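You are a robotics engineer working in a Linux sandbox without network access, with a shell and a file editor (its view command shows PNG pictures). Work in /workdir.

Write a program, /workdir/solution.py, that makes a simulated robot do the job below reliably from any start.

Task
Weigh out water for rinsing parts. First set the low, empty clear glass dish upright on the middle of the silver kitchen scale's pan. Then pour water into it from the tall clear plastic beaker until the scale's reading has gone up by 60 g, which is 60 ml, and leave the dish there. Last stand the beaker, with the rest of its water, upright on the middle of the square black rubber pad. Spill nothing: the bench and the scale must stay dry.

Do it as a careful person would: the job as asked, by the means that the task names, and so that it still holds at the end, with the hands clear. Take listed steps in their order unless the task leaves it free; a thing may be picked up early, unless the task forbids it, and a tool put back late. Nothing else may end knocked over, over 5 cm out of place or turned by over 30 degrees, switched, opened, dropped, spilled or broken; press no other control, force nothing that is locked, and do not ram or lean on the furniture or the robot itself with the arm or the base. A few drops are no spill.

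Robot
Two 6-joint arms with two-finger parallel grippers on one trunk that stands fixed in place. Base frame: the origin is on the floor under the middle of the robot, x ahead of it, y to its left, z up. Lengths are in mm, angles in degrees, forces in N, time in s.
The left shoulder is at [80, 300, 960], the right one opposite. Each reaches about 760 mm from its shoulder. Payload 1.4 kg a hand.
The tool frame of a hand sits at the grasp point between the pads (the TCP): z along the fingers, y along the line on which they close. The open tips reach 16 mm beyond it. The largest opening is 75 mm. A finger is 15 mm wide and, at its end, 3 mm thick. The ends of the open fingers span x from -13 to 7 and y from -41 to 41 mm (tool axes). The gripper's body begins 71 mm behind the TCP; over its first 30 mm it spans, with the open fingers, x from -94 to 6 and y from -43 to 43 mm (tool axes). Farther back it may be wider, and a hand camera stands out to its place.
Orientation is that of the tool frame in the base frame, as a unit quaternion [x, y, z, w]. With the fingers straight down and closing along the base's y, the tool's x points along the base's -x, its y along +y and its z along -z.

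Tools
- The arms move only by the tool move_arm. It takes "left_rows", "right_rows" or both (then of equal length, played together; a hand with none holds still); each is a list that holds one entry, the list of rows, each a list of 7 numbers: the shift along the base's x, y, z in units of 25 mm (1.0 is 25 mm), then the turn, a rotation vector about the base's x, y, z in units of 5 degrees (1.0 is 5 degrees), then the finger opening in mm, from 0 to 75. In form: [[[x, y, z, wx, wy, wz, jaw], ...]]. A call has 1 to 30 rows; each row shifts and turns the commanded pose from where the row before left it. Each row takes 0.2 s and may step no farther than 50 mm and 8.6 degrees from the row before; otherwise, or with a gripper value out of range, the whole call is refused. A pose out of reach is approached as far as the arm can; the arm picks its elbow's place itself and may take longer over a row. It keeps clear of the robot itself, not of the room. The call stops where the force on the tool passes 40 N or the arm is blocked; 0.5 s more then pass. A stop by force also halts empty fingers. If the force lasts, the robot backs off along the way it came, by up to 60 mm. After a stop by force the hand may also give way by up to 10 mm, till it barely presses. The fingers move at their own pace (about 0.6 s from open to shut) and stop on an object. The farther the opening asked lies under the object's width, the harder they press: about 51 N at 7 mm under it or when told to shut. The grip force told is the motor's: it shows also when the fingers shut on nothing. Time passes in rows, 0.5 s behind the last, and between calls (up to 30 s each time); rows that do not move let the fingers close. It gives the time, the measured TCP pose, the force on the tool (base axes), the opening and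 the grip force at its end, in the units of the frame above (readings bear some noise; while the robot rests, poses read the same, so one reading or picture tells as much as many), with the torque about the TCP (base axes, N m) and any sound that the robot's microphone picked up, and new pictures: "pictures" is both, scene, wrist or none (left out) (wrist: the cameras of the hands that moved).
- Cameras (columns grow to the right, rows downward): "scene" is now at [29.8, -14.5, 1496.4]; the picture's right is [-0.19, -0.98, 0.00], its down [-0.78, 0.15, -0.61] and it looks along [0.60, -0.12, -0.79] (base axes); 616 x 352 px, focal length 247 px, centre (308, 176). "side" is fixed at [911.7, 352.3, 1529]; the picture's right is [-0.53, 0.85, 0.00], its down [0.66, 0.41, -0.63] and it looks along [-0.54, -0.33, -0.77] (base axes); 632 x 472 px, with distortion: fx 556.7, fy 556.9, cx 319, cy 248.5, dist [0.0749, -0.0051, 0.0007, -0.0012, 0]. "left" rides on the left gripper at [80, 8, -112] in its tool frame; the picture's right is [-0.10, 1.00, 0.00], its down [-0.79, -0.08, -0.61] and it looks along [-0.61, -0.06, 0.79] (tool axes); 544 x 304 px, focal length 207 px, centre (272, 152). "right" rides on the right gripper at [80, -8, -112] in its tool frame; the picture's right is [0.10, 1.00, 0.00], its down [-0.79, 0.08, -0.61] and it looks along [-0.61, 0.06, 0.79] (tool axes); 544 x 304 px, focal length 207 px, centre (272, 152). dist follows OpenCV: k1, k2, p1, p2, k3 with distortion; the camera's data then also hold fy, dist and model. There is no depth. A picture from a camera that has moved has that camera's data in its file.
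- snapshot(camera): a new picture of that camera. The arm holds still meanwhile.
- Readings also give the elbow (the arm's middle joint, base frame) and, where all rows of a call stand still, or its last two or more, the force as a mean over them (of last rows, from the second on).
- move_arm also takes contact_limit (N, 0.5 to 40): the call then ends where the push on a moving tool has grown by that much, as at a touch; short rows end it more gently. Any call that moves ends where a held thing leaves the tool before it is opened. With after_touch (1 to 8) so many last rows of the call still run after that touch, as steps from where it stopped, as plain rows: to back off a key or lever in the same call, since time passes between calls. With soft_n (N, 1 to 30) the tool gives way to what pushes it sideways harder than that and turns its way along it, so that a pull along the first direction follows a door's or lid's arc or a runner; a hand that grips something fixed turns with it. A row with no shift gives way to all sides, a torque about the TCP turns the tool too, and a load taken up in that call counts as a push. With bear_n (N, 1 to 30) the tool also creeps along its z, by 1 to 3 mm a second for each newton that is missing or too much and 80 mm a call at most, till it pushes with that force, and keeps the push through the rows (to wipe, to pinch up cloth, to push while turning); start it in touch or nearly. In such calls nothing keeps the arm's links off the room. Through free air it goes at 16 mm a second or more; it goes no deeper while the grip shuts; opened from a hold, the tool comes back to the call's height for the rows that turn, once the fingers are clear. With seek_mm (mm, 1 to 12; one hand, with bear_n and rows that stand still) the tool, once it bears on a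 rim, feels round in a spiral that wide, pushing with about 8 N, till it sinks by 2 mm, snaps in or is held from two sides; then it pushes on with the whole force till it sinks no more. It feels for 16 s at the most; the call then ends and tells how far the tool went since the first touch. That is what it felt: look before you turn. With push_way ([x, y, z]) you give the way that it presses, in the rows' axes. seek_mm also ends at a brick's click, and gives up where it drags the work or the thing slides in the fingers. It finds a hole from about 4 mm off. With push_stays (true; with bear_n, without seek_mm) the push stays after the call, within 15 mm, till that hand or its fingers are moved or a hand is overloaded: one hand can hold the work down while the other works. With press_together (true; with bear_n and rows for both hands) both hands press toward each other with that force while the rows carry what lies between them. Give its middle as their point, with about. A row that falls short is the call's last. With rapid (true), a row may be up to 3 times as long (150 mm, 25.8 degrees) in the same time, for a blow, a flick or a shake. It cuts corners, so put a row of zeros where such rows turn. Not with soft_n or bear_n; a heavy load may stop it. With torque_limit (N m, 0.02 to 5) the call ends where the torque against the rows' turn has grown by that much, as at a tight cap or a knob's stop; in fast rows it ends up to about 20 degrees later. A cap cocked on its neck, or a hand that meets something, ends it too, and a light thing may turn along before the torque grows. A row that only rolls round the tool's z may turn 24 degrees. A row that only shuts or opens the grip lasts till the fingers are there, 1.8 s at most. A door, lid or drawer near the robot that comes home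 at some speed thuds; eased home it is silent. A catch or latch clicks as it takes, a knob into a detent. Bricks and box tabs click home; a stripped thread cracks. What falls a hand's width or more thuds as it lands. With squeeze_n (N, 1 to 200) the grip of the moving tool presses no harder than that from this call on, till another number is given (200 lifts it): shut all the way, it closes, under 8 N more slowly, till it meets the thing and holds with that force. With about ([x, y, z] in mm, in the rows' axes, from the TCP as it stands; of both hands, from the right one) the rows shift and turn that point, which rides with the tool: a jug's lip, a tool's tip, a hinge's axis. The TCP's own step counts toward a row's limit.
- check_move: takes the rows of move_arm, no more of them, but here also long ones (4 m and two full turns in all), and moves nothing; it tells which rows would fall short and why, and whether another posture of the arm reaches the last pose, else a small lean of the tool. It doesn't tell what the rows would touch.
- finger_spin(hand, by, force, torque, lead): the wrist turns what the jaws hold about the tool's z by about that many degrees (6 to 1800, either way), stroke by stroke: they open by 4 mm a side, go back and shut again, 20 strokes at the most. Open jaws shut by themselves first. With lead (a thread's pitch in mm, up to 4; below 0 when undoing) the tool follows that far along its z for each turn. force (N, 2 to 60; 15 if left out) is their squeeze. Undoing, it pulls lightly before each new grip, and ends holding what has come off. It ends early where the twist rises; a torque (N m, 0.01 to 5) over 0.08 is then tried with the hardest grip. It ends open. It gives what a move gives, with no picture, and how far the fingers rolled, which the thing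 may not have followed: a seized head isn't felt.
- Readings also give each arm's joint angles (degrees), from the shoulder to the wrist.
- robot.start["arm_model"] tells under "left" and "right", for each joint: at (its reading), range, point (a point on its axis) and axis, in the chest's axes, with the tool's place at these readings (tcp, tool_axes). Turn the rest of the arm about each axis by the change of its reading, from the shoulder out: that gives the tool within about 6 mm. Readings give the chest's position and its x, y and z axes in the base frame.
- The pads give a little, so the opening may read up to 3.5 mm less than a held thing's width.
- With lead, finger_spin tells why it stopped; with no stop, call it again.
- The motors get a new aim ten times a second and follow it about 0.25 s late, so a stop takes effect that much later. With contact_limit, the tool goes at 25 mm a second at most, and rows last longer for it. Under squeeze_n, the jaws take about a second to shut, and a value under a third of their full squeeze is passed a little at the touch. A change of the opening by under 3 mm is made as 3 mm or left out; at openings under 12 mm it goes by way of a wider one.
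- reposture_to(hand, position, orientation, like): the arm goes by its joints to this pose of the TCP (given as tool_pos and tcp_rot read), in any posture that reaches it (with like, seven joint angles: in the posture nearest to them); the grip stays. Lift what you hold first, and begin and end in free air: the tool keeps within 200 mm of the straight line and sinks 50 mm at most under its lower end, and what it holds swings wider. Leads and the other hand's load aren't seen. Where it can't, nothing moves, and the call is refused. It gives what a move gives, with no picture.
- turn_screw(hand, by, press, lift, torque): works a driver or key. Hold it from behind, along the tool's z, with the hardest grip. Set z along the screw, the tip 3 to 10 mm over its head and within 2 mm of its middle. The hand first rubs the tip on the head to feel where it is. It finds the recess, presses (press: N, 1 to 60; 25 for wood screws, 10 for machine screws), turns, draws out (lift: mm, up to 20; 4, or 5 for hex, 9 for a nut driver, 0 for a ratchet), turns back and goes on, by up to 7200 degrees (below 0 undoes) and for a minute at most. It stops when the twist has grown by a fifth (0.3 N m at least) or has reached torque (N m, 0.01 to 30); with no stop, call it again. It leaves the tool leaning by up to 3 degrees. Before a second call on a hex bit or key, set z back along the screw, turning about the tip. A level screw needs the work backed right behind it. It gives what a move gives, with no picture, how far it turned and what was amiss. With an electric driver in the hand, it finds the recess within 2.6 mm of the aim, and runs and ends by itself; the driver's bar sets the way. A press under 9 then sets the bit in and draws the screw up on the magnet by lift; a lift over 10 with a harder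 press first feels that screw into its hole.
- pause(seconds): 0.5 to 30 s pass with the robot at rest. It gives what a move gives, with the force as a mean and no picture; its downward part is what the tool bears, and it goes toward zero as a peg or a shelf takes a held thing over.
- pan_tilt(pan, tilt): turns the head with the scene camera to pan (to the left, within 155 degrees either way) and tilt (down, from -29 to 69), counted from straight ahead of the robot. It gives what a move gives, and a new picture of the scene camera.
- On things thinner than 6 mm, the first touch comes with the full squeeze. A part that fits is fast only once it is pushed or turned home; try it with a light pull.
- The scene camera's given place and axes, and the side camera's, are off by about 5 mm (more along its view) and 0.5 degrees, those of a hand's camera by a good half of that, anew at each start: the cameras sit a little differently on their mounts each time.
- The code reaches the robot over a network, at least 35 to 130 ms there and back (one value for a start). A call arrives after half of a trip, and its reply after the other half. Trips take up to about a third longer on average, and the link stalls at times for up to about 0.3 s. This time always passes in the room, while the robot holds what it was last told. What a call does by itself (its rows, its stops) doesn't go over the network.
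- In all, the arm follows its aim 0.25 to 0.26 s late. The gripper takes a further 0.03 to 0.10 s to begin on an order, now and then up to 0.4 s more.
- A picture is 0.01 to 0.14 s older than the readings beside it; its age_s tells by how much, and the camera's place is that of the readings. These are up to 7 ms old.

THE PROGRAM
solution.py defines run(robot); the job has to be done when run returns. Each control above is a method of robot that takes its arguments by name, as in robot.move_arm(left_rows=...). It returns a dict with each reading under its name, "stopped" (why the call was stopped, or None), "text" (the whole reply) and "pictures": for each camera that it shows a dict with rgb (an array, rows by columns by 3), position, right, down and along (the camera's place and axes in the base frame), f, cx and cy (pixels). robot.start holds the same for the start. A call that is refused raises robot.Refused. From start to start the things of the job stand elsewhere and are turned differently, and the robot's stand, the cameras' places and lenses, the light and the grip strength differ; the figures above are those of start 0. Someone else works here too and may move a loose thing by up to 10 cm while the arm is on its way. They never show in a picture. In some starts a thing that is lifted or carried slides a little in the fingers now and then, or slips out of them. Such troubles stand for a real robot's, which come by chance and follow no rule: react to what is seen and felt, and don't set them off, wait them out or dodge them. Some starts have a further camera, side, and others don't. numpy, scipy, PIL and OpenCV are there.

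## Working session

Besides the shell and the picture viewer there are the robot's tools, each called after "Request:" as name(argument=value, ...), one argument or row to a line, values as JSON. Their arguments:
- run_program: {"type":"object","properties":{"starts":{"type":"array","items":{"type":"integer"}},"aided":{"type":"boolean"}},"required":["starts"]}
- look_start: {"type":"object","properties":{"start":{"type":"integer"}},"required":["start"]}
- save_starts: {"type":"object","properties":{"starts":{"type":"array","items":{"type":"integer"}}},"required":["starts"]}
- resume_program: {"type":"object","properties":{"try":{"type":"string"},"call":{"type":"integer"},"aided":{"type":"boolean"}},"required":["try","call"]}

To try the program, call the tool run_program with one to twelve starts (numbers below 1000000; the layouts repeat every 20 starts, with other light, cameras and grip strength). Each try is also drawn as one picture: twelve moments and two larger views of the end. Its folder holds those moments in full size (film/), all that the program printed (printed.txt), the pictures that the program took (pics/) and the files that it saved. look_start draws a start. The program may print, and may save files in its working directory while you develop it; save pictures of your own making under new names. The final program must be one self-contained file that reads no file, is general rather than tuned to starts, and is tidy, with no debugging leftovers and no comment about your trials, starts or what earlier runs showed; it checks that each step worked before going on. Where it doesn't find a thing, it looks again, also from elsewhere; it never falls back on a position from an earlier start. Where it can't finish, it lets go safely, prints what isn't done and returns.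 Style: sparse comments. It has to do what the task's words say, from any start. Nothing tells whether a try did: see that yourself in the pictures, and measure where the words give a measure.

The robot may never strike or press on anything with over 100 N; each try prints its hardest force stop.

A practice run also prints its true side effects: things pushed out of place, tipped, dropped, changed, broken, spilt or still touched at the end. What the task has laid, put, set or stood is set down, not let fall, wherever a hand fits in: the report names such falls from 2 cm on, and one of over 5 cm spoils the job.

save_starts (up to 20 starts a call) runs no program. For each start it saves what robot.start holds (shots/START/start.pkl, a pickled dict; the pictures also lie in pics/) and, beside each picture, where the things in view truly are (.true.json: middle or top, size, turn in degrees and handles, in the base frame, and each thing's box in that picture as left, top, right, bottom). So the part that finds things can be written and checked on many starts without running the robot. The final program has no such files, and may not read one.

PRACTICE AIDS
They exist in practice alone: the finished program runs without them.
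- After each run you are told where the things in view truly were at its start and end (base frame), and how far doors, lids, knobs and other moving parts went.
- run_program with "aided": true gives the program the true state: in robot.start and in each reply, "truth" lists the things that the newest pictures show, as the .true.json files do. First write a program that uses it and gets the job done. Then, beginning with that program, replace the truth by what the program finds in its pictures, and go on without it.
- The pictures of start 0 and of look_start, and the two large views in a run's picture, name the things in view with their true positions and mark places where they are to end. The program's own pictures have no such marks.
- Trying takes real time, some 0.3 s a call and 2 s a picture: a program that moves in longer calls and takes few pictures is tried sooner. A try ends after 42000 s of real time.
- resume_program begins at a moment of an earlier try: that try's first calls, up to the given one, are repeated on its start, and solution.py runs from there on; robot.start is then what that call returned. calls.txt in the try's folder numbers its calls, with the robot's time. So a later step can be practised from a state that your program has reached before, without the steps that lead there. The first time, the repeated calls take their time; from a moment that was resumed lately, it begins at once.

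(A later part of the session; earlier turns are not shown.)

```bash
cd /workdir && python3 sm.py runs/016_start* && wc -l src/*.py && ls runs | tail -20
```

```text
== 016_start1 | take dish l 14.0; take dish l 13.8; OFF BY dish [4.6 0.6 0. ]; shows None; take beaker l 13.8; POURED 61; OFF BY beaker [ 5.9 -4. 0. ]; shows None; OFF BY dish [ 6. -1.4 0. ]; OFF BY beaker [ 6.7 -4.5 0. ]; shows 91; UNDONE [] | pulses 0/40 24/40 34/31 3/2 | min {'guess': 0.45, 'sure': 0.24, 'spot': 0.05, 'held': 0.32} uncal 4
== 016_start3 | take dish l 13.4; OFF BY dish [3. 0.4 0. ]; shows None; take beaker l 14.0; POURED 59; OFF BY beaker [ 0.6 -1.6 0. ]; shows None; OFF BY dish [ 3.8 -0. 0. ]; OFF BY beaker [ 0.1 -1.6 0. ]; shows 9; UNDONE [] | pulses 0/40 26/40 28/29 5/6 | min {'guess': 0.45, 'sure': 0.29, 'spot': 0.06, 'held': 0.33} uncal 0
== 016_start4 | take dish r 14.0; OFF BY dish [2.4 1.9 0. ]; shows None; take beaker l 13.8; POURED 60; OFF BY beaker [ 1. -1.5 0. ]; shows None; OFF BY dish [2.6 2. 0. ]; OFF BY beaker [ 0.5 -2. 0. ]; shows 0; UNDONE [] | pulses 0/40 24/40 36/31 | min {'guess': 0.45, 'sure': 0.22, 'spot': 0.08, 'held': 0.4} uncal 0
== 016_start6 | take dish l 13.6; OFF BY dish [ 1.8 -2.5 0. ]; shows None; take beaker l 14.0; POURED 60; OFF BY beaker [ 0.6 -1.1 0. ]; shows None; OFF BY dish [ 2. -2.3 0. ]; OFF BY beaker [ 0.6 -0.6 0. ]; shows 190; UNDONE [] | pulses 0/40 27/40 25/28 8/8 | min {'guess': 0.46, 'sure': 0.27, 'spot': 0.12, 'held': 0.4} uncal 3
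  123 src/a_geo.py
  216 src/b_view.py
  178 src/c_arm.py
   64 src/d_display.py
   79 src/e_glass.py
  168 src/f_plan.py
   42 src/g_pour.py
  406 src/h_job.py
 1276 total
010_start18
011_start18
012_start0
012_start17
012_start2
012_start7
013_start2
013_start5
013_start7
014_start1
014_start2
014_start3
014_start4
014_start6
014_start9
015_start2
016_start1
016_start3
016_start4
016_start6
```

```bash
cd /workdir && cat src/h_job.py
```

```text
class Job:
    def __init__(self, robot):
        self.robot, self.survey = robot, Survey()
        self.left, self.right = Arm(robot, "left", self.survey), Arm(robot, "right", self.survey)
        self.head = self.survey.add([5, 5, 6, 0.5, 0.5, 0.5])
        self.bench = Bench(self.survey)
        self.at = self.bench.at
        self.working, self.carried, self.planned, self.hold = None, None, None, None
        self.empty_reading, self.poured, self.volume = None, 0, 185.0

    # Moving and looking

    def travel(self, arm, pose):
        if arm.goal.p[2] < SAFE_Z - 10:
            arm.move(above(arm.goal), step=20)
        arm.swing_to(pose)

    def park(self, arm):
        self.travel(arm, Pose(np.array([400.0, 410 * arm.outward, 1010]), tool_turn(18 * arm.outward, 60)))

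    def use(self, arm):
        if self.working not in (None, arm):
            self.park(self.working)
        self.working = arm

    def nearer_arm(self, point):
        return min(self.left, self.right, key=lambda arm: arm.distance(point))

    def look(self, arm, tag=''):
        self.robot.tag = tag
        view = arm.look()
        c0 = view.camera; ok = arm.calibrate(view); dbg('  look', len(self.robot.log), tag, arm.side, ok, *self.survey.last, view.camera.p - c0.p)
        return view

    def look_at(self, arm, point, height=SAFE_Z, tag=''):
        self.use(arm)
        self.travel(arm, look_pose(arm, point, height))
        return self.look(arm, tag)

    def overview(self):
        """Finds the scale and the pad with the head's camera."""
        self.use(None)
        self.robot.tag = 'scene'
        for pan, tilt in ((0, 52), (-20, 48), (20, 48), (0, 40), (0, 62)):
            view = View(self.robot.pan_tilt(pan=pan, tilt=tilt)["pictures"]["scene"], distant=True)
            places = {flat: flat.search(view) for flat in self.survey.flats}
            for flat, place in places.items():
                if place is not None:
                    flat.put_at(place)
            if self.bench.scale.found and self.bench.pad.found:
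                camera = view.camera
                self.survey.update(view, lambda x: Pose(camera.p + x[self.head][:3], turn(x[self.head][3:]) @ camera.R))
                return view
        raise GiveUp("the scale or the pad can't be found")

    def survey_bench(self):
        scene = self.overview()
        pad = self.bench.pad.to_world()
        views = [scene, self.look_at(self.left, (pad + self.bench.pan) / 2, SAFE_Z + 50, 'wide'),
                 self.look_at(self.left, pad + [100, -40, 30], SAFE_Z + 20, 'wide'),
                 self.look_at(self.right, pad + [50, -80, 30], SAFE_Z + 70, 'wide')]
        for vessel in (BEAKER, DISH):
            self.at[vessel] = self.search(vessel, views)
        self.bench.map_clutter(scene)

    def search(self, vessel, views):
        """Takes the likeliest place on the whole bench, and makes sure of it from close by."""
        bases = bench_grid(BENCH).reshape(-1, 3)
        bases = bases[np.minimum(self.left.distance(bases), self.right.distance(bases)) < 740]
        bases[:, 2] = self.bench.surface(bases)
        for _ in range(6):
            scores = match_scores(views, vessel, bases, blur=1.0)
            guess, score = bases[scores.argmax()], scores.max()
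            self.show('guess %.2f' % score, vessel, guess)
            view = self.look_at(self.nearer_arm(guess), guess + vessel.height / 2 * Z, tag=vessel.name)
            base = find_standing(view, vessel, guess, self.bench.surface, 30, 0.42)
            self.show('sure %s' % find_standing.last, vessel, base)
            if base is not None:
                return base
            views, bases = [*views, view], bases[np.linalg.norm(bases - guess, axis=1) > 25]
        raise GiveUp(f"the {vessel.name} can't be found standing on the bench")

    def show(self, tag, vessel, base):
        t = self.robot.truth.get({'dish': 'glass rinsing dish', 'beaker': 'plastic water beaker'}[vessel.name])
        e = ''
        if t and base is not None and 'kitchen scale pan' in self.robot.truth:
            shift = np.r_[self.bench.pan[:2] - self.robot.truth['kitchen scale pan']['top'][:2], 0]
            e = f"err {base + vessel.height / 2 * Z - t['centre'] - shift} tilt {t['tilt']}"
        dbg(vessel.name, len(self.robot.log), tag, base, e)

    def spot(self, vessel, view):
        """Notes where a view has a vessel standing, and tells how far that is from where it was expected."""
        base = find_standing(view, vessel, self.at[vessel], self.bench.surface)
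        self.show('spot %s' % find_standing.last, vessel, base)
        if base is None:
            raise Trouble(f"the {vessel.name} is not where it was")
        shift, self.at[vessel] = np.linalg.norm(base - self.at[vessel]), base
        return shift

    # Taking, carrying and setting down

    def take(self, vessel, plan):
        """Grips a vessel. Returns False, with the hand clear, if it turns out to stand elsewhere."""
        arm, hold, yaw = plan.arm, plan.hold, plan.yaw
        dbg('take', vessel.name, arm.side, round(plan.merit, 1), hold.p, round(np.degrees(np.arccos(-hold.R[2, 2]))), round(yaw))
        if self.spot(vessel, self.look_at(arm, self.at[vessel] + vessel.height / 2 * Z, tag=vessel.name)) > 20:
            return False
        arm.jaw = vessel.opening
        self.travel(arm, above(way_in(vessel, hold, self.at[vessel], yaw)[0]))
        passed = []
        for stage, (step, allowed) in enumerate(((15, 20), (12, 12), (8, 12))):
            passed.append(way_in(vessel, hold, self.at[vessel], yaw)[stage])
            arm.move(passed[-1], step=step)
            arm.settle(tries=2 * stage)
            try:
                astray = self.spot(vessel, self.look(arm, vessel.name + (' near', ' ready', ' grip')[stage])) > allowed
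            except Trouble:
                astray = True
            if astray:
                arm.move(*passed[::-1], above(passed[0]), step=12)
                return False
        arm.set_jaw(0, squeeze_n=vessel.squeeze)
        self.carried, self.planned, self.hold = vessel, hold, hold
        self.check_hold()
        arm.weight, arm.weight_at = vessel.weight + self.water_weight(vessel), (25 * Z - hold.p) @ hold.R
        return True

    def water_weight(self, vessel):
        return 0.0098 * self.poured * (1 if vessel is DISH else -1)

    def holds(self):
        low, high = self.carried.grip_range
        return low < self.working.opening < high

    def check_hold(self):
        """Measures where the vessel sits in the fingers."""
        arm, vessel = self.working, self.carried
        if not self.holds():
            raise Trouble(f"the {vessel.name} is not in the hand")
        view = self.look(arm, vessel.name + ' held')
        self.hold = find_held(view, vessel, arm.pose, self.planned, self.hold)
        R = arm.pose.R @ self.hold.R.T
        self.show(f'held {find_held.last} {find_held.other} {self.hold.p} w {arm.opening} off {arm.pose.p - arm.goal.p}', vessel, arm.pose.p + R @ (vessel.height / 2 * Z - self.hold.p) - vessel.height / 2 * Z)
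        return view

    def stance(self):
        """Foot and yaw of the carried vessel."""
        goal = self.working.goal
        R = goal.R @ self.hold.R.T
        return np.r_[goal.p - R @ self.hold.p, azimuth(R[:, 0])]

    def carry(self, stops, while_firm=False):
        """Goes through the stops in short stages, and makes up for any sliding after each."""
        arm = self.working
        stages = [stage for a, b in zip(stops, stops[1:])
                  for stage in np.linspace(a, b, int(np.linalg.norm((b - a)[:2]) / 150) + 2)[1:]]
        for stage in (stops[0], *stages):
            for _ in range(3):
                hold = self.hold
                arm.move(hand_for(hold, stage[:3], stage[3]), step=8 if stage is stops[0] else 15)
                arm.settle(4, 1)
                view = self.check_hold()
                if while_firm and self.hold.p[2] > LOOSE_HOLD:
                    return view
                if self.hold.p[2] - hold.p[2] < 6:
                    break
        return view

    def put(self, where, flat=None):
        """Sets the carried vessel down at where(), which is asked anew as the view improves."""
        arm, vessel = self.working, self.carried
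        _, stops = self.bench.onward(arm, vessel, self.hold, self.stance(), where())
        if stops is None:
            raise Trouble(f"there is no room to set the {vessel.name} down")
        view, yaw = self.carry(list(stops)), stops[-1][3]
        gone = flat and flat.missing_in(view)
        if flat: dbg('flat', flat.last)
        if gone:
            raise Trouble(f"the place for the {vessel.name} has moved")
        arm.move(hand_for(self.hold, where() + 12 * Z, yaw), step=6)
        arm.settle()
        self.check_hold()
        self.release(where(), yaw)

    def release(self, base, yaw):
        """Lowers the carried vessel until its stand bears it, lets go and draws back."""
        arm, vessel = self.working, self.carried
        arm.move(hand_for(self.hold, base - Z, yaw), step=4)
        arm.bear(0)
        self.at[vessel], self.carried = base, None
        arm.set_jaw(vessel.opening)
        back = -heading(azimuth(arm.goal.R[:, 2]))
        arm.move(shifted(arm.goal, 40 * Z if vessel is DISH else 66 * back + 6 * Z), step=10)
        arm.move(above(arm.goal), step=20)

    def put_aside(self):
        """Sets the carried vessel on the nearest free spot that has room for the hand."""
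        arm, vessel, here = self.working, self.carried, self.stance()
        origin = self.at[vessel]
        spots = sorted([origin, *self.bench.free_spots(vessel)], key=lambda spot: np.linalg.norm(spot - here[:3]))
        aside = next(spot for spot in spots if spot is origin or self.bench.onward(arm, vessel, self.hold, here, spot)[0] > 12)
        dbg('aside', here, aside)
        self.put(lambda: aside)

    def relay(self, vessel, end=None):
        """Has the right arm set a vessel where the left one can take it on."""
        bench, start = self.bench, self.at[vessel]
        spots = [spot for spot in bench.free_spots(vessel) if max(self.left.distance(spot), self.right.distance(spot)) < 670]
        for spot in sorted(spots, key=lambda spot: np.linalg.norm(spot - start))[:20]:
            plan = bench.plan(self.right, vessel, start, spot)
            if plan and bench.plan(self.left, vessel, spot, end):
                if self.take(vessel, plan):
                    self.put(lambda: spot)
                return
        raise GiveUp(f"no arm can bring the {vessel.name} to its place")

    def bring(self, vessel):
        """Sets a vessel in its place, and looks how well that went."""
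        bench = self.bench
        if not self.carried:
            plans = [bench.plan(arm, vessel, self.at[vessel], bench.place_for(vessel)) for arm in (self.left, self.right)]
            if not any(plans):
                return self.relay(vessel, bench.place_for(vessel))
            if not self.take(vessel, max(filter(None, plans), key=lambda plan: round(plan.merit / 4))):
                return
        self.put(lambda: bench.place_for(vessel), bench.flat_for(vessel))
        self.inspect(vessel)

    def inspect(self, *vessels):
        """Looks from above where vessels stand that should be in their places."""
        bench = self.bench
        middle = np.mean([bench.place_for(vessel) for vessel in vessels], 0)
        view = self.look_at(self.left, middle + 15 * Z, SAFE_Z + 50 * (len(vessels) - 1), tag=' '.join(v.name for v in vessels) + ' placed')
        for vessel in vessels:
            gone = bench.flat_for(vessel).missing_in(view); dbg('flat', bench.flat_for(vessel).last)
            if gone:
                raise Trouble(f"the place for the {vessel.name} has moved")
            self.spot(vessel, view)
            dbg('OFF BY', vessel.name, self.at[vessel] - bench.place_for(vessel))
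        dbg('shows', read_display(view, bench.scale))

    def in_place(self, vessel):
        return vessel in self.at and vessel is not self.carried and np.linalg.norm(self.at[vessel] - self.bench.place_for(vessel)) < 9

    # Pouring

    def watch(self, index=0):
        poses = watch_poses(self.right, self.bench.scale.to_world(DISPLAY))
        if not poses:
            raise GiveUp("the right hand can't get a view of the scale's display")
        self.right.jaw = 4.0
        self.right.swing_to(shifted(poses[index % len(poses)], WATCH_WAY))
        self.right.move(poses[index % len(poses)], step=20)

    def reading(self):
        """The scale's reading, once two looks in a row agree on it."""
        for index in range(1, 4):
            last = None
            for _ in range(5):
                self.robot.pause(seconds=0.6)
                grams = read_display(self.look(self.right, 'read'), self.bench.scale)
                dbg('    reads', grams, *read_display.last)
                if grams is not None and grams == last:
                    return grams
                last = grams
            self.right.move(shifted(self.right.goal, WATCH_WAY))
            self.watch(index)
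        raise Trouble("the scale's display can't be read")

    def weigh(self):
        grams = self.reading()
        if self.empty_reading is None:
            self.empty_reading = grams
        gain = grams - self.empty_reading - self.poured
        self.poured += gain
        self.volume += gain * (1 - DIP_SHARE) / DIP_SHARE
        self.left.weight = BEAKER.weight + self.water_weight(BEAKER)
        return gain

    def weighed(self):
        return self.poured >= WANTED_G - 1

    def pour(self):
        bench, arm = self.bench, self.left
        plan = bench.plan(arm, BEAKER, self.at[BEAKER])
        if not plan:
            return self.relay(BEAKER)
        if not self.take(BEAKER, plan):
            return
        dish = self.at[DISH]
        yaw = max(arm.bearing(dish) - np.arange(10, 31, 5),
                  key=lambda yaw: arm.least_slack([pour_pose(self.hold, dish, yaw, tilt) for tilt in (0, 50, 85)]))
        foot = pour_pose(self.hold, dish, yaw, 0).p - turn(Z * yaw) @ self.hold.p
        self.carry(list(bench.way(arm, BEAKER, self.hold, self.stance(), np.r_[foot, yaw])[1]), while_firm=True)
        if self.hold.p[2] <= LOOSE_HOLD:
            try:
                self.watch()
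                self.dose(dish, yaw)
            finally:
                self.right.move(shifted(self.right.goal, WATCH_WAY))
                self.park(self.right)
        if not self.weighed():
            self.put_aside()

    def dose(self, dish, yaw):
        """Pours in brisk dips, since a slow trickle runs down the beaker's wall, and weighs after each."""
        arm, tilt = self.left, 0.0

        def tilts(start, end, pace):
            angles = np.linspace(start, end, int(np.ceil(abs(end - start) / pace)) + 1)
            return [pour_pose(self.hold, dish, yaw, angle) for angle in angles]

        self.weigh()
        try:
            while not self.weighed():
                missing = WANTED_G - self.poured
                portion = min(missing if missing < 10 else 0.85 * missing, 40)
                rest, peak = tilt_keeping(self.volume + 25), tilt_keeping(self.volume - BRIM_ML - portion / DIP_SHARE)
                if self.volume <= kept_at(STEEPEST) + BRIM_ML + 1:
                    raise GiveUp("the beaker has too little water")
                arm.move(*tilts(tilt, rest, 4))
                tilt = rest
                if self.spot(DISH, self.check_hold()) > 10:
                    raise Trouble("the dish has moved")
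                self.at[DISH] = dish
                if self.hold.p[2] > LOOSE_HOLD:
                    break
                arm.move(*tilts(rest, rest, 1))
                arm.settle(1.0)
                rise = [pour_pose(self.hold, dish, yaw, angle) for angle in np.arange(peak, rest, -3)[::-1]]
                self.volume = kept_at(peak) + BRIM_ML
                arm.play([arm.joints_for(pose, arm.q) for pose in [*rise, *tilts(peak, rest, 6)]])
                gain = self.weigh()
                dbg('pulse', round(rest, 1), round(peak, 1), 'kept', round(kept_at(peak), 1), 'aim', round(portion), 'gain', gain, 'sum', self.poured, 'err', arm.pose.p - arm.goal.p, turn_between(arm.goal.R, arm.pose.R))
        finally:
            if self.holds():
                arm.move(*tilts(tilt, 0, 5))
        self.weigh()
        dbg('POURED', self.poured)

    # The whole job

    def free_hand(self):
        if self.carried and self.holds():
            self.put_aside()
        elif self.carried:
            self.carried, self.working.weight = None, 0
            self.working.move(shifted(self.working.goal, 40 * Z), step=10)

    def withdraw(self):
        """Leaves nothing in the hands, and the hands clear."""
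        try:
            self.free_hand()
        except Trouble:
            if self.carried and self.holds():
                here = self.stance()
                here[2] = self.bench.surface(here[:3])
                self.release(here[:3], here[3])
        self.use(None)

    def undone(self):
        steps = {"the dish is not on the middle of the pan": self.in_place(DISH),
                 f"{self.poured} g are poured, not {WANTED_G}": abs(self.poured - WANTED_G) <= 3,
                 "the beaker is not on the middle of the pad": self.in_place(BEAKER)}
        return [step for step, done in steps.items() if not done]

    def work(self):
        for arm in (self.left, self.right):
            self.park(arm)
            arm.calibrate_mount(self.robot.snapshot(camera=arm.side)["pictures"][arm.side])
        surveyed = False
        for _ in range(24):
            try:
                if not surveyed:
                    self.free_hand()
                    self.survey_bench()
                    surveyed = True
                if not self.in_place(DISH):
                    self.bring(DISH)
                elif not self.weighed():
                    self.pour()
                elif not self.in_place(BEAKER):
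                    self.bring(BEAKER)
                else:
                    self.inspect(DISH, BEAKER)
                    if self.in_place(DISH) and self.in_place(BEAKER):
                        return
            except Trouble as trouble:
                dbg('TROUBLE', len(self.robot.log), trouble)
                surveyed = False
        raise GiveUp("too many things went wrong")


def run(robot):
    robot = Spy(robot)
    job = Job(robot)
    try:
        job.work()
    except Exception as reason:
        import traceback; dbg(traceback.format_exc()); print('FAILED')
        job.withdraw()
    finally:
        dbg('UNDONE', job.undone())
        robot.dump()
```

```bash
cd /workdir && cat src/a_geo.py src/b_view.py
```

```text
"""Weigh 60 g of water from the beaker into the glass dish on the kitchen scale."""
import itertools
from collections import namedtuple

import cv2
import numpy as np
from scipy.spatial.transform import Rotation

BENCH = 760.0
PAN_TOP = BENCH + 18.0
PAN_MIDDLE = np.array([18.0, 0.0])
WANTED_G = 60
OPEN = 75.0

X, Y, Z = np.eye(3)
Pose = namedtuple("Pose", "p R")
Edge = namedtuple("Edge", "points tangents channel sign owner")
Vessel = namedtuple("Vessel", "name radius height weight opening grip_range squeeze")
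DISH = Vessel("dish", 46.0, 60.0, 1.3, 36.0, (1.5, 16.0), 25)
BEAKER = Vessel("beaker", 31.0, 95.0, 1.3, OPEN, (52.0, 68.0), 20)


class Trouble(Exception):
    """Something went wrong that a fresh look at the bench may mend."""


class GiveUp(Exception):
    """The job can't be finished."""


def turn(rotvec):
    return Rotation.from_rotvec(np.asarray(rotvec, float), degrees=True).as_matrix()


def turn_between(start, end):
    return Rotation.from_matrix(end @ start.T).as_rotvec(degrees=True)


def heading(degrees):
    return np.array([np.cos(np.radians(degrees)), np.sin(np.radians(degrees)), 0.0])


def azimuth(vector):
    return float(np.degrees(np.arctan2(vector[1], vector[0])))


def tool_turn(yaw, pitch, roll=0.0):
    """Fingers toward the heading yaw, raised by pitch from straight down."""
    return turn(Z * yaw) @ turn(-Y * pitch) @ np.diag([-1.0, 1.0, -1.0]) @ turn(Z * roll)


def shifted(pose, shift):
    return Pose(pose.p + shift, pose.R)


def between(start, end, step=40.0, swing=7.0):
    rotvec = turn_between(start.R, end.R)
    count = int(np.ceil(max(np.linalg.norm(end.p - start.p) / step, np.linalg.norm(rotvec) / swing, 1e-6)))
    return [Pose(start.p + (end.p - start.p) * k / count, turn(rotvec * k / count) @ start.R)
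            for k in range(1, count + 1)]


def along(poses, step=40.0, swing=7.0):
    return [p for a, b in zip(poses, poses[1:]) for p in between(a, b, step, swing)]


def circle(radius, height, count=36):
    """Points of a level circle, and its tangents there."""
    angles = np.arange(count) * 2 * np.pi / count
    points = np.stack([np.cos(angles), np.sin(angles), 0 * angles], -1)
    return radius * points + height * Z, np.cross(Z, points)


def jacobian(function, x, delta=0.01):
    base = function(x)
    return base, np.stack([(function(x + delta * e) - base) / delta for e in np.eye(len(x))], -1)


class Chain:
    """The six joints of one arm."""
    USED = [0, 1, 3, 4, 5, 6]

    def __init__(self, start, side):
        model = start["arm_model"][side]
        chest = np.array(start["chest position"], float)
        self.home = np.array(model["at"])[self.USED]
        self.low, self.high = np.array(model["range"])[self.USED].T
        self.points = np.array(model["point"])[self.USED] + chest
        axes = np.array(model["axis"])[self.USED]
        self.axes = axes / np.linalg.norm(axes, axis=1, keepdims=True)
        self.tool = Pose(np.array(model["tcp"]) + chest,
                         Rotation.from_matrix(np.array(model["tool_axes"]).T).as_matrix())

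    def links(self, q):
        R, t, points, axes = np.eye(3), np.zeros(3), [], []
        for point, axis, spin in zip(self.points, self.axes, turn(self.axes * (q - self.home)[:, None])):
            points.append(R @ point + t)
            axes.append(R @ axis)
            R, t = R @ spin, t + R @ (point - spin @ point)
        return Pose(R @ self.tool.p + t, R @ self.tool.R), np.array(points), np.array(axes)

    def forward(self, q):
        return self.links(q)[0]

    def inverse(self, pose, seed=None):
        wrist = pose.p + pose.R @ (self.tool.R.T @ (self.points[5] - self.tool.p))
        if np.linalg.norm(wrist - self.points[0]) > 640:
            return None
        if seed is None:
            seed = np.array([self.axes[0, 2] * azimuth(wrist - self.points[0]), 45, 75, 30, 90, 0])
        q = np.array(seed, float)
        for _ in range(25):
            now, points, axes = self.links(q)
            error = np.r_[pose.p - now.p, 200 * np.radians(turn_between(now.R, pose.R))]
            if np.linalg.norm(error) < 0.1:
                return q
            J = np.vstack([np.cross(axes, now.p - points).T, 200 * axes.T])
            step = np.degrees(np.linalg.solve(J.T @ J + 20 * np.eye(6), J.T @ error))
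            q = q + step * min(1.0, 25 / np.abs(step).max())
            q[2] = max(q[2], 16.0)
        return None


def sample(image, pixels):
    flat = pixels.reshape(-1, 2).astype(np.float32)
    rows = np.vstack([flat, np.zeros((1024 - len(flat) % 1024, 2), np.float32)])
    values = cv2.remap(image, rows.reshape(-1, 1024, 2), None, cv2.INTER_LINEAR)
    return values.reshape(-1, *image.shape[2:])[:len(flat)].reshape(pixels.shape[:-1] + image.shape[2:])


class View:
    """A picture, its camera's pose and the part of it that the hands leave free."""

    def __init__(self, picture, distant=False):
        self.distant, self.edge_noise = distant, 2.5 if distant else 1.5
        self.rgb = picture["rgb"].astype(np.float32)
        axes = np.array([picture["right"], picture["down"], picture["along"]]).T
        self.camera = Pose(np.array(picture["position"], float), Rotation.from_matrix(axes).as_matrix())
        self.focal = picture["f"]
        self.centre = np.array([picture["cx"], picture["cy"]]) - 0.5
        self.planes = cv2.split(self.rgb + 15)
        self.free = np.pad(np.ones(np.subtract(self.rgb.shape[:2], 8), np.float32), 4)

    def project(self, points, camera=None):
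        camera = camera or self.camera
        local = (points - camera.p) @ camera.R
        return self.centre + self.focal * local[..., :2] / np.maximum(local[..., 2:], 1e-3)

    def hide(self, points, margin=4, camera=None):
        outline = cv2.convexHull(self.project(points, camera).clip(-5000, 5000).astype(np.int32))
        cv2.fillConvexPoly(self.free, outline, 0)
        cv2.polylines(self.free, [outline], True, 0, 2 * margin)


def edge_normals(place, edge):
    pixels = place(edge, edge.points)
    tangent = place(edge, edge.points + edge.tangents) - pixels
    normal = tangent[..., ::-1] * [-1, 1]
    return pixels, normal / (np.linalg.norm(normal, axis=-1, keepdims=True) + 1e-9)


def match_edge(view, place, edge, reach):
    """Looks across each point of a model edge for the picture's edge."""
    pixels, normal = edge_normals(place, edge)
    offsets = np.arange(-reach - 1, reach + 1.01, 0.5)
    line = pixels[:, None] + normal[:, None] * offsets[:, None]
    side = normal[:, None, ::-1] * [-1, 1]
    profile = sum(sample(view.planes[edge.channel], line + k * side) for k in (-1, 0, 1)) + 1
    inner, outer, offsets = profile[:, :-4], profile[:, 4:], offsets[2:-2]
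    steps = edge.sign * (inner - outer) / profile.mean(1, keepdims=True)
    best = np.argmax(steps * np.exp(-0.5 * (offsets / reach) ** 2), 1).clip(1, len(offsets) - 2)
    before, peak, after = (steps[np.arange(len(best)), best + k] for k in (-1, 0, 1))
    fraction = np.clip(0.5 * (before - after) / np.minimum(before - 2 * peak + after, -1e-6), -1, 1)
    found = pixels + normal * (offsets[best] + 0.5 * fraction)[:, None]
    seen = sample(view.free, pixels) > 0.99
    good = seen & (peak > 0.1)
    return edge.points[good], found[good], normal[good], seen.sum()


def fit_edges(view, placer, edges, x, covariance, reaches):
    """Finds the x (prior: zero, covariance) for which placer(x) lays the edges on those of the picture."""
    prior = np.linalg.inv(covariance)
    for reach in reaches:
        matches = [match_edge(view, placer(x), edge, reach) for edge in edges]

        def misfit(v):
            place = placer(v)
            return np.concatenate([((place(edge, points) - found) * normal).sum(1)
                                   for edge, (points, found, normal, _) in zip(edges, matches)])

        for _ in range(3):
            error, J = jacobian(misfit, x)
            weight = 1 / (1 + (error / (0.3 * reach)) ** 2) / view.edge_noise ** 2
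            information = J.T @ (J * weight[:, None]) + prior
            x = x - np.linalg.solve(information, J.T @ (weight * error) + prior @ x)
    return x, np.linalg.inv(information), int((np.abs(error) < 1).sum()), sum(m[3] for m in matches)


def rough_turn(view, flats):
    """The turn of the camera that brings the outlines nearest to where the picture has them."""
    tilts = np.arange(-9, 9.1, 0.75)
    turns = np.array(list(itertools.product(tilts, tilts, np.arange(-6, 6.1, 1.5))))
    score = np.zeros(len(turns))
    for flat in flats:
        local = (flat.to_world(flat.edge.points[::2]) - view.camera.p) @ view.camera.R
        ahead = local[:, 2] > 30
        normal = 3 * edge_normals(lambda _, p: view.project(flat.to_world(p)), flat.edge)[1][::2][ahead]
        local = local[ahead] @ turn(turns)
        pixels = view.centre + view.focal * local[..., :2] / np.maximum(local[..., 2:], 1)
        image = cv2.GaussianBlur(np.log(view.planes[flat.edge.channel]), (0, 0), 1.5)
        step = flat.edge.sign * (sample(image, pixels - normal) - sample(image, pixels + normal))
        score += (np.tanh(step / 0.4) * sample(view.free, pixels)).sum(1)
    return view.camera.R @ turns[score.argmax()]


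class Survey:
    """One joint estimate of the arms' and cameras' errors and of the flat things' places."""
    PLAY = np.array([1.2, 1.2, 1.2, 0.2, 0.2, 0.2])

    def __init__(self):
        self.x, self.doubt, self.flats = np.zeros(0), np.zeros((0, 0)), []

    def add(self, spread):
        part = slice(len(self.x), len(self.x) + len(spread))
        self.x, self.doubt = np.pad(self.x, (0, len(spread))), np.pad(self.doubt, (0, len(spread)))
        self.reset(part, 0.0, spread)
        return part

    def reset(self, part, value, spread):
        self.doubt[part], self.doubt[:, part] = 0, 0
        self.x[part], self.doubt[part, part] = value, np.diag(np.square(spread))

    def update(self, view, camera_for, flats=None):
        """Fits the flat things' outlines in a view; camera_for(x) is the pose of its camera."""
        flats = flats or [flat for flat in self.flats if flat.found]
        n = len(self.x)

        def camera(v):
            mounted = camera_for(self.x + v[:n])
            return Pose(mounted.p + v[n:n + 3], turn(v[n + 3:]) @ mounted.R)

        def placer(v):
            pose, x = camera(v), self.x + v[:n]
            return lambda edge, points: view.project(edge.owner.to_world(points, x), pose)

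        covariance = np.diag(np.r_[np.zeros(n), self.PLAY ** 2])
        covariance[:n, :n] = self.doubt
        v = np.zeros(n + 6)
        view.camera = camera(v)
        _, J = jacobian(lambda u: turn_between(view.camera.R, camera(u).R), v)
        if np.diag(J @ covariance @ J.T).max() > 1.0:
            v[n + 3:] = rough_turn(view, flats)
        v, doubt, good, seen = fit_edges(view, placer, [flat.edge for flat in flats], v, covariance,
                                         (3, 2, 2) if view.distant else (8, 6, 4, 3, 2, 2))
        self.last=(good,seen,round(v @ np.linalg.solve(covariance, v)))
        if good < max(25, 0.5 * seen) or v @ np.linalg.solve(covariance, v) > 60:
            return False
        view.camera = camera(v)
        self.x, self.doubt = self.x + v[:n], doubt[:n, :n]
        return True


CELL = 4.0
GRID_X, GRID_Y = np.arange(280, 960, CELL), np.arange(-760, 560, CELL)


def bench_grid(height):
    return np.stack(np.meshgrid(GRID_X, GRID_Y, [height], indexing="ij"), -1)[:, :, 0]


def looks_grey(rgb):
    return (rgb.min(-1) > 0.72 * rgb.max(-1)) & (rgb[..., 0] > 70)


def looks_black(rgb):
    return (rgb.max(-1) < 65) & (rgb[..., 1] < 1.25 * rgb[..., 0]) & (rgb[..., 0] < 1.2 * rgb[..., 2])


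def looks_salmon(rgb):
    return (rgb[..., 0] > 1.15 * rgb[..., 1]) & (rgb[..., 0] > 130)


class Flat:
    """A flat, rectangular thing on the bench. Its part of the survey: x, y, yaw and stretch."""

    def __init__(self, survey, size, corner, top, likeness, bright, oblong=0.3):
        self.survey, self.size, self.top, self.likeness = survey, np.array(size, float), top, likeness
        self.spread = [10.0, 10.0, 4.0, oblong]
        self.part, self.found = survey.add(self.spread), False
        survey.flats.append(self)
        points, tangents = [], []
        for k in range(4):
            depth, width = np.roll(self.size / 2, k)
            run = np.linspace(-1, 1, int(width / 4)) * (width - corner)
            points.append(np.outer(run, heading(90 * k + 90)) + depth * heading(90 * k))
            tangents.append(np.tile(heading(90 * k + 90), (len(run), 1)))
        self.edge = Edge(np.vstack(points), np.vstack(tangents), *((0, 1) if bright else (1, -1)), self)

    @property
    def yaw(self):
        return self.survey.x[self.part][2]

    def to_world(self, local=(0.0, 0.0), x=None):
        x, y, yaw, stretch = (self.survey.x if x is None else x)[self.part]
        local = np.asarray(local)[..., :2] * (1 + np.array([stretch, -stretch]) / self.size)
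        return local @ np.array([heading(yaw), heading(yaw + 90)]) + [x, y, self.top]

    def to_local(self, points):
        return (points - self.to_world()) @ np.array([heading(self.yaw), heading(self.yaw + 90)]).T

    def gap(self, points):
        return (np.abs(self.to_local(points)) - self.size / 2).max(-1)

    def search(self, view):
        """Slides the rectangle over a top view of how much each spot looks like this thing."""
        image = self.likeness(sample(view.rgb, view.project(bench_grid(self.top))) + 10).astype(np.float32)
        cells = np.stack(np.meshgrid(*[np.arange(-45, 46) * CELL] * 2, indexing="ij"), -1)
        best, place = 0.55, None
        for yaw in range(-45, 45, 5):
            beyond = (np.abs(cells @ turn(Z * yaw)[:2, :2]) - self.size / 2).max(-1)
            inside, around = beyond < 0, (beyond > 0) & (beyond < 16)
            kernel = inside / inside.sum() - around / around.sum()
            score = cv2.filter2D(image, -1, kernel, borderType=cv2.BORDER_CONSTANT)
            if score.max() > best:
                row, column = np.unravel_index(score.argmax(), score.shape)
                best, place = score.max(), np.array([GRID_X[row], GRID_Y[column], yaw, 0.0])
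        return place

    def missing_in(self, view):
        """Whether the view shows where the outline should be, but no outline."""
        points, _, _, seen = match_edge(view, lambda _, p: view.project(self.to_world(p)), self.edge, 4)
        self.last = (len(points), seen)
        return seen >= 25 and len(points) < 0.35 * seen

    def put_at(self, place):
        self.survey.reset(self.part, place, self.spread)
        self.found = True
```

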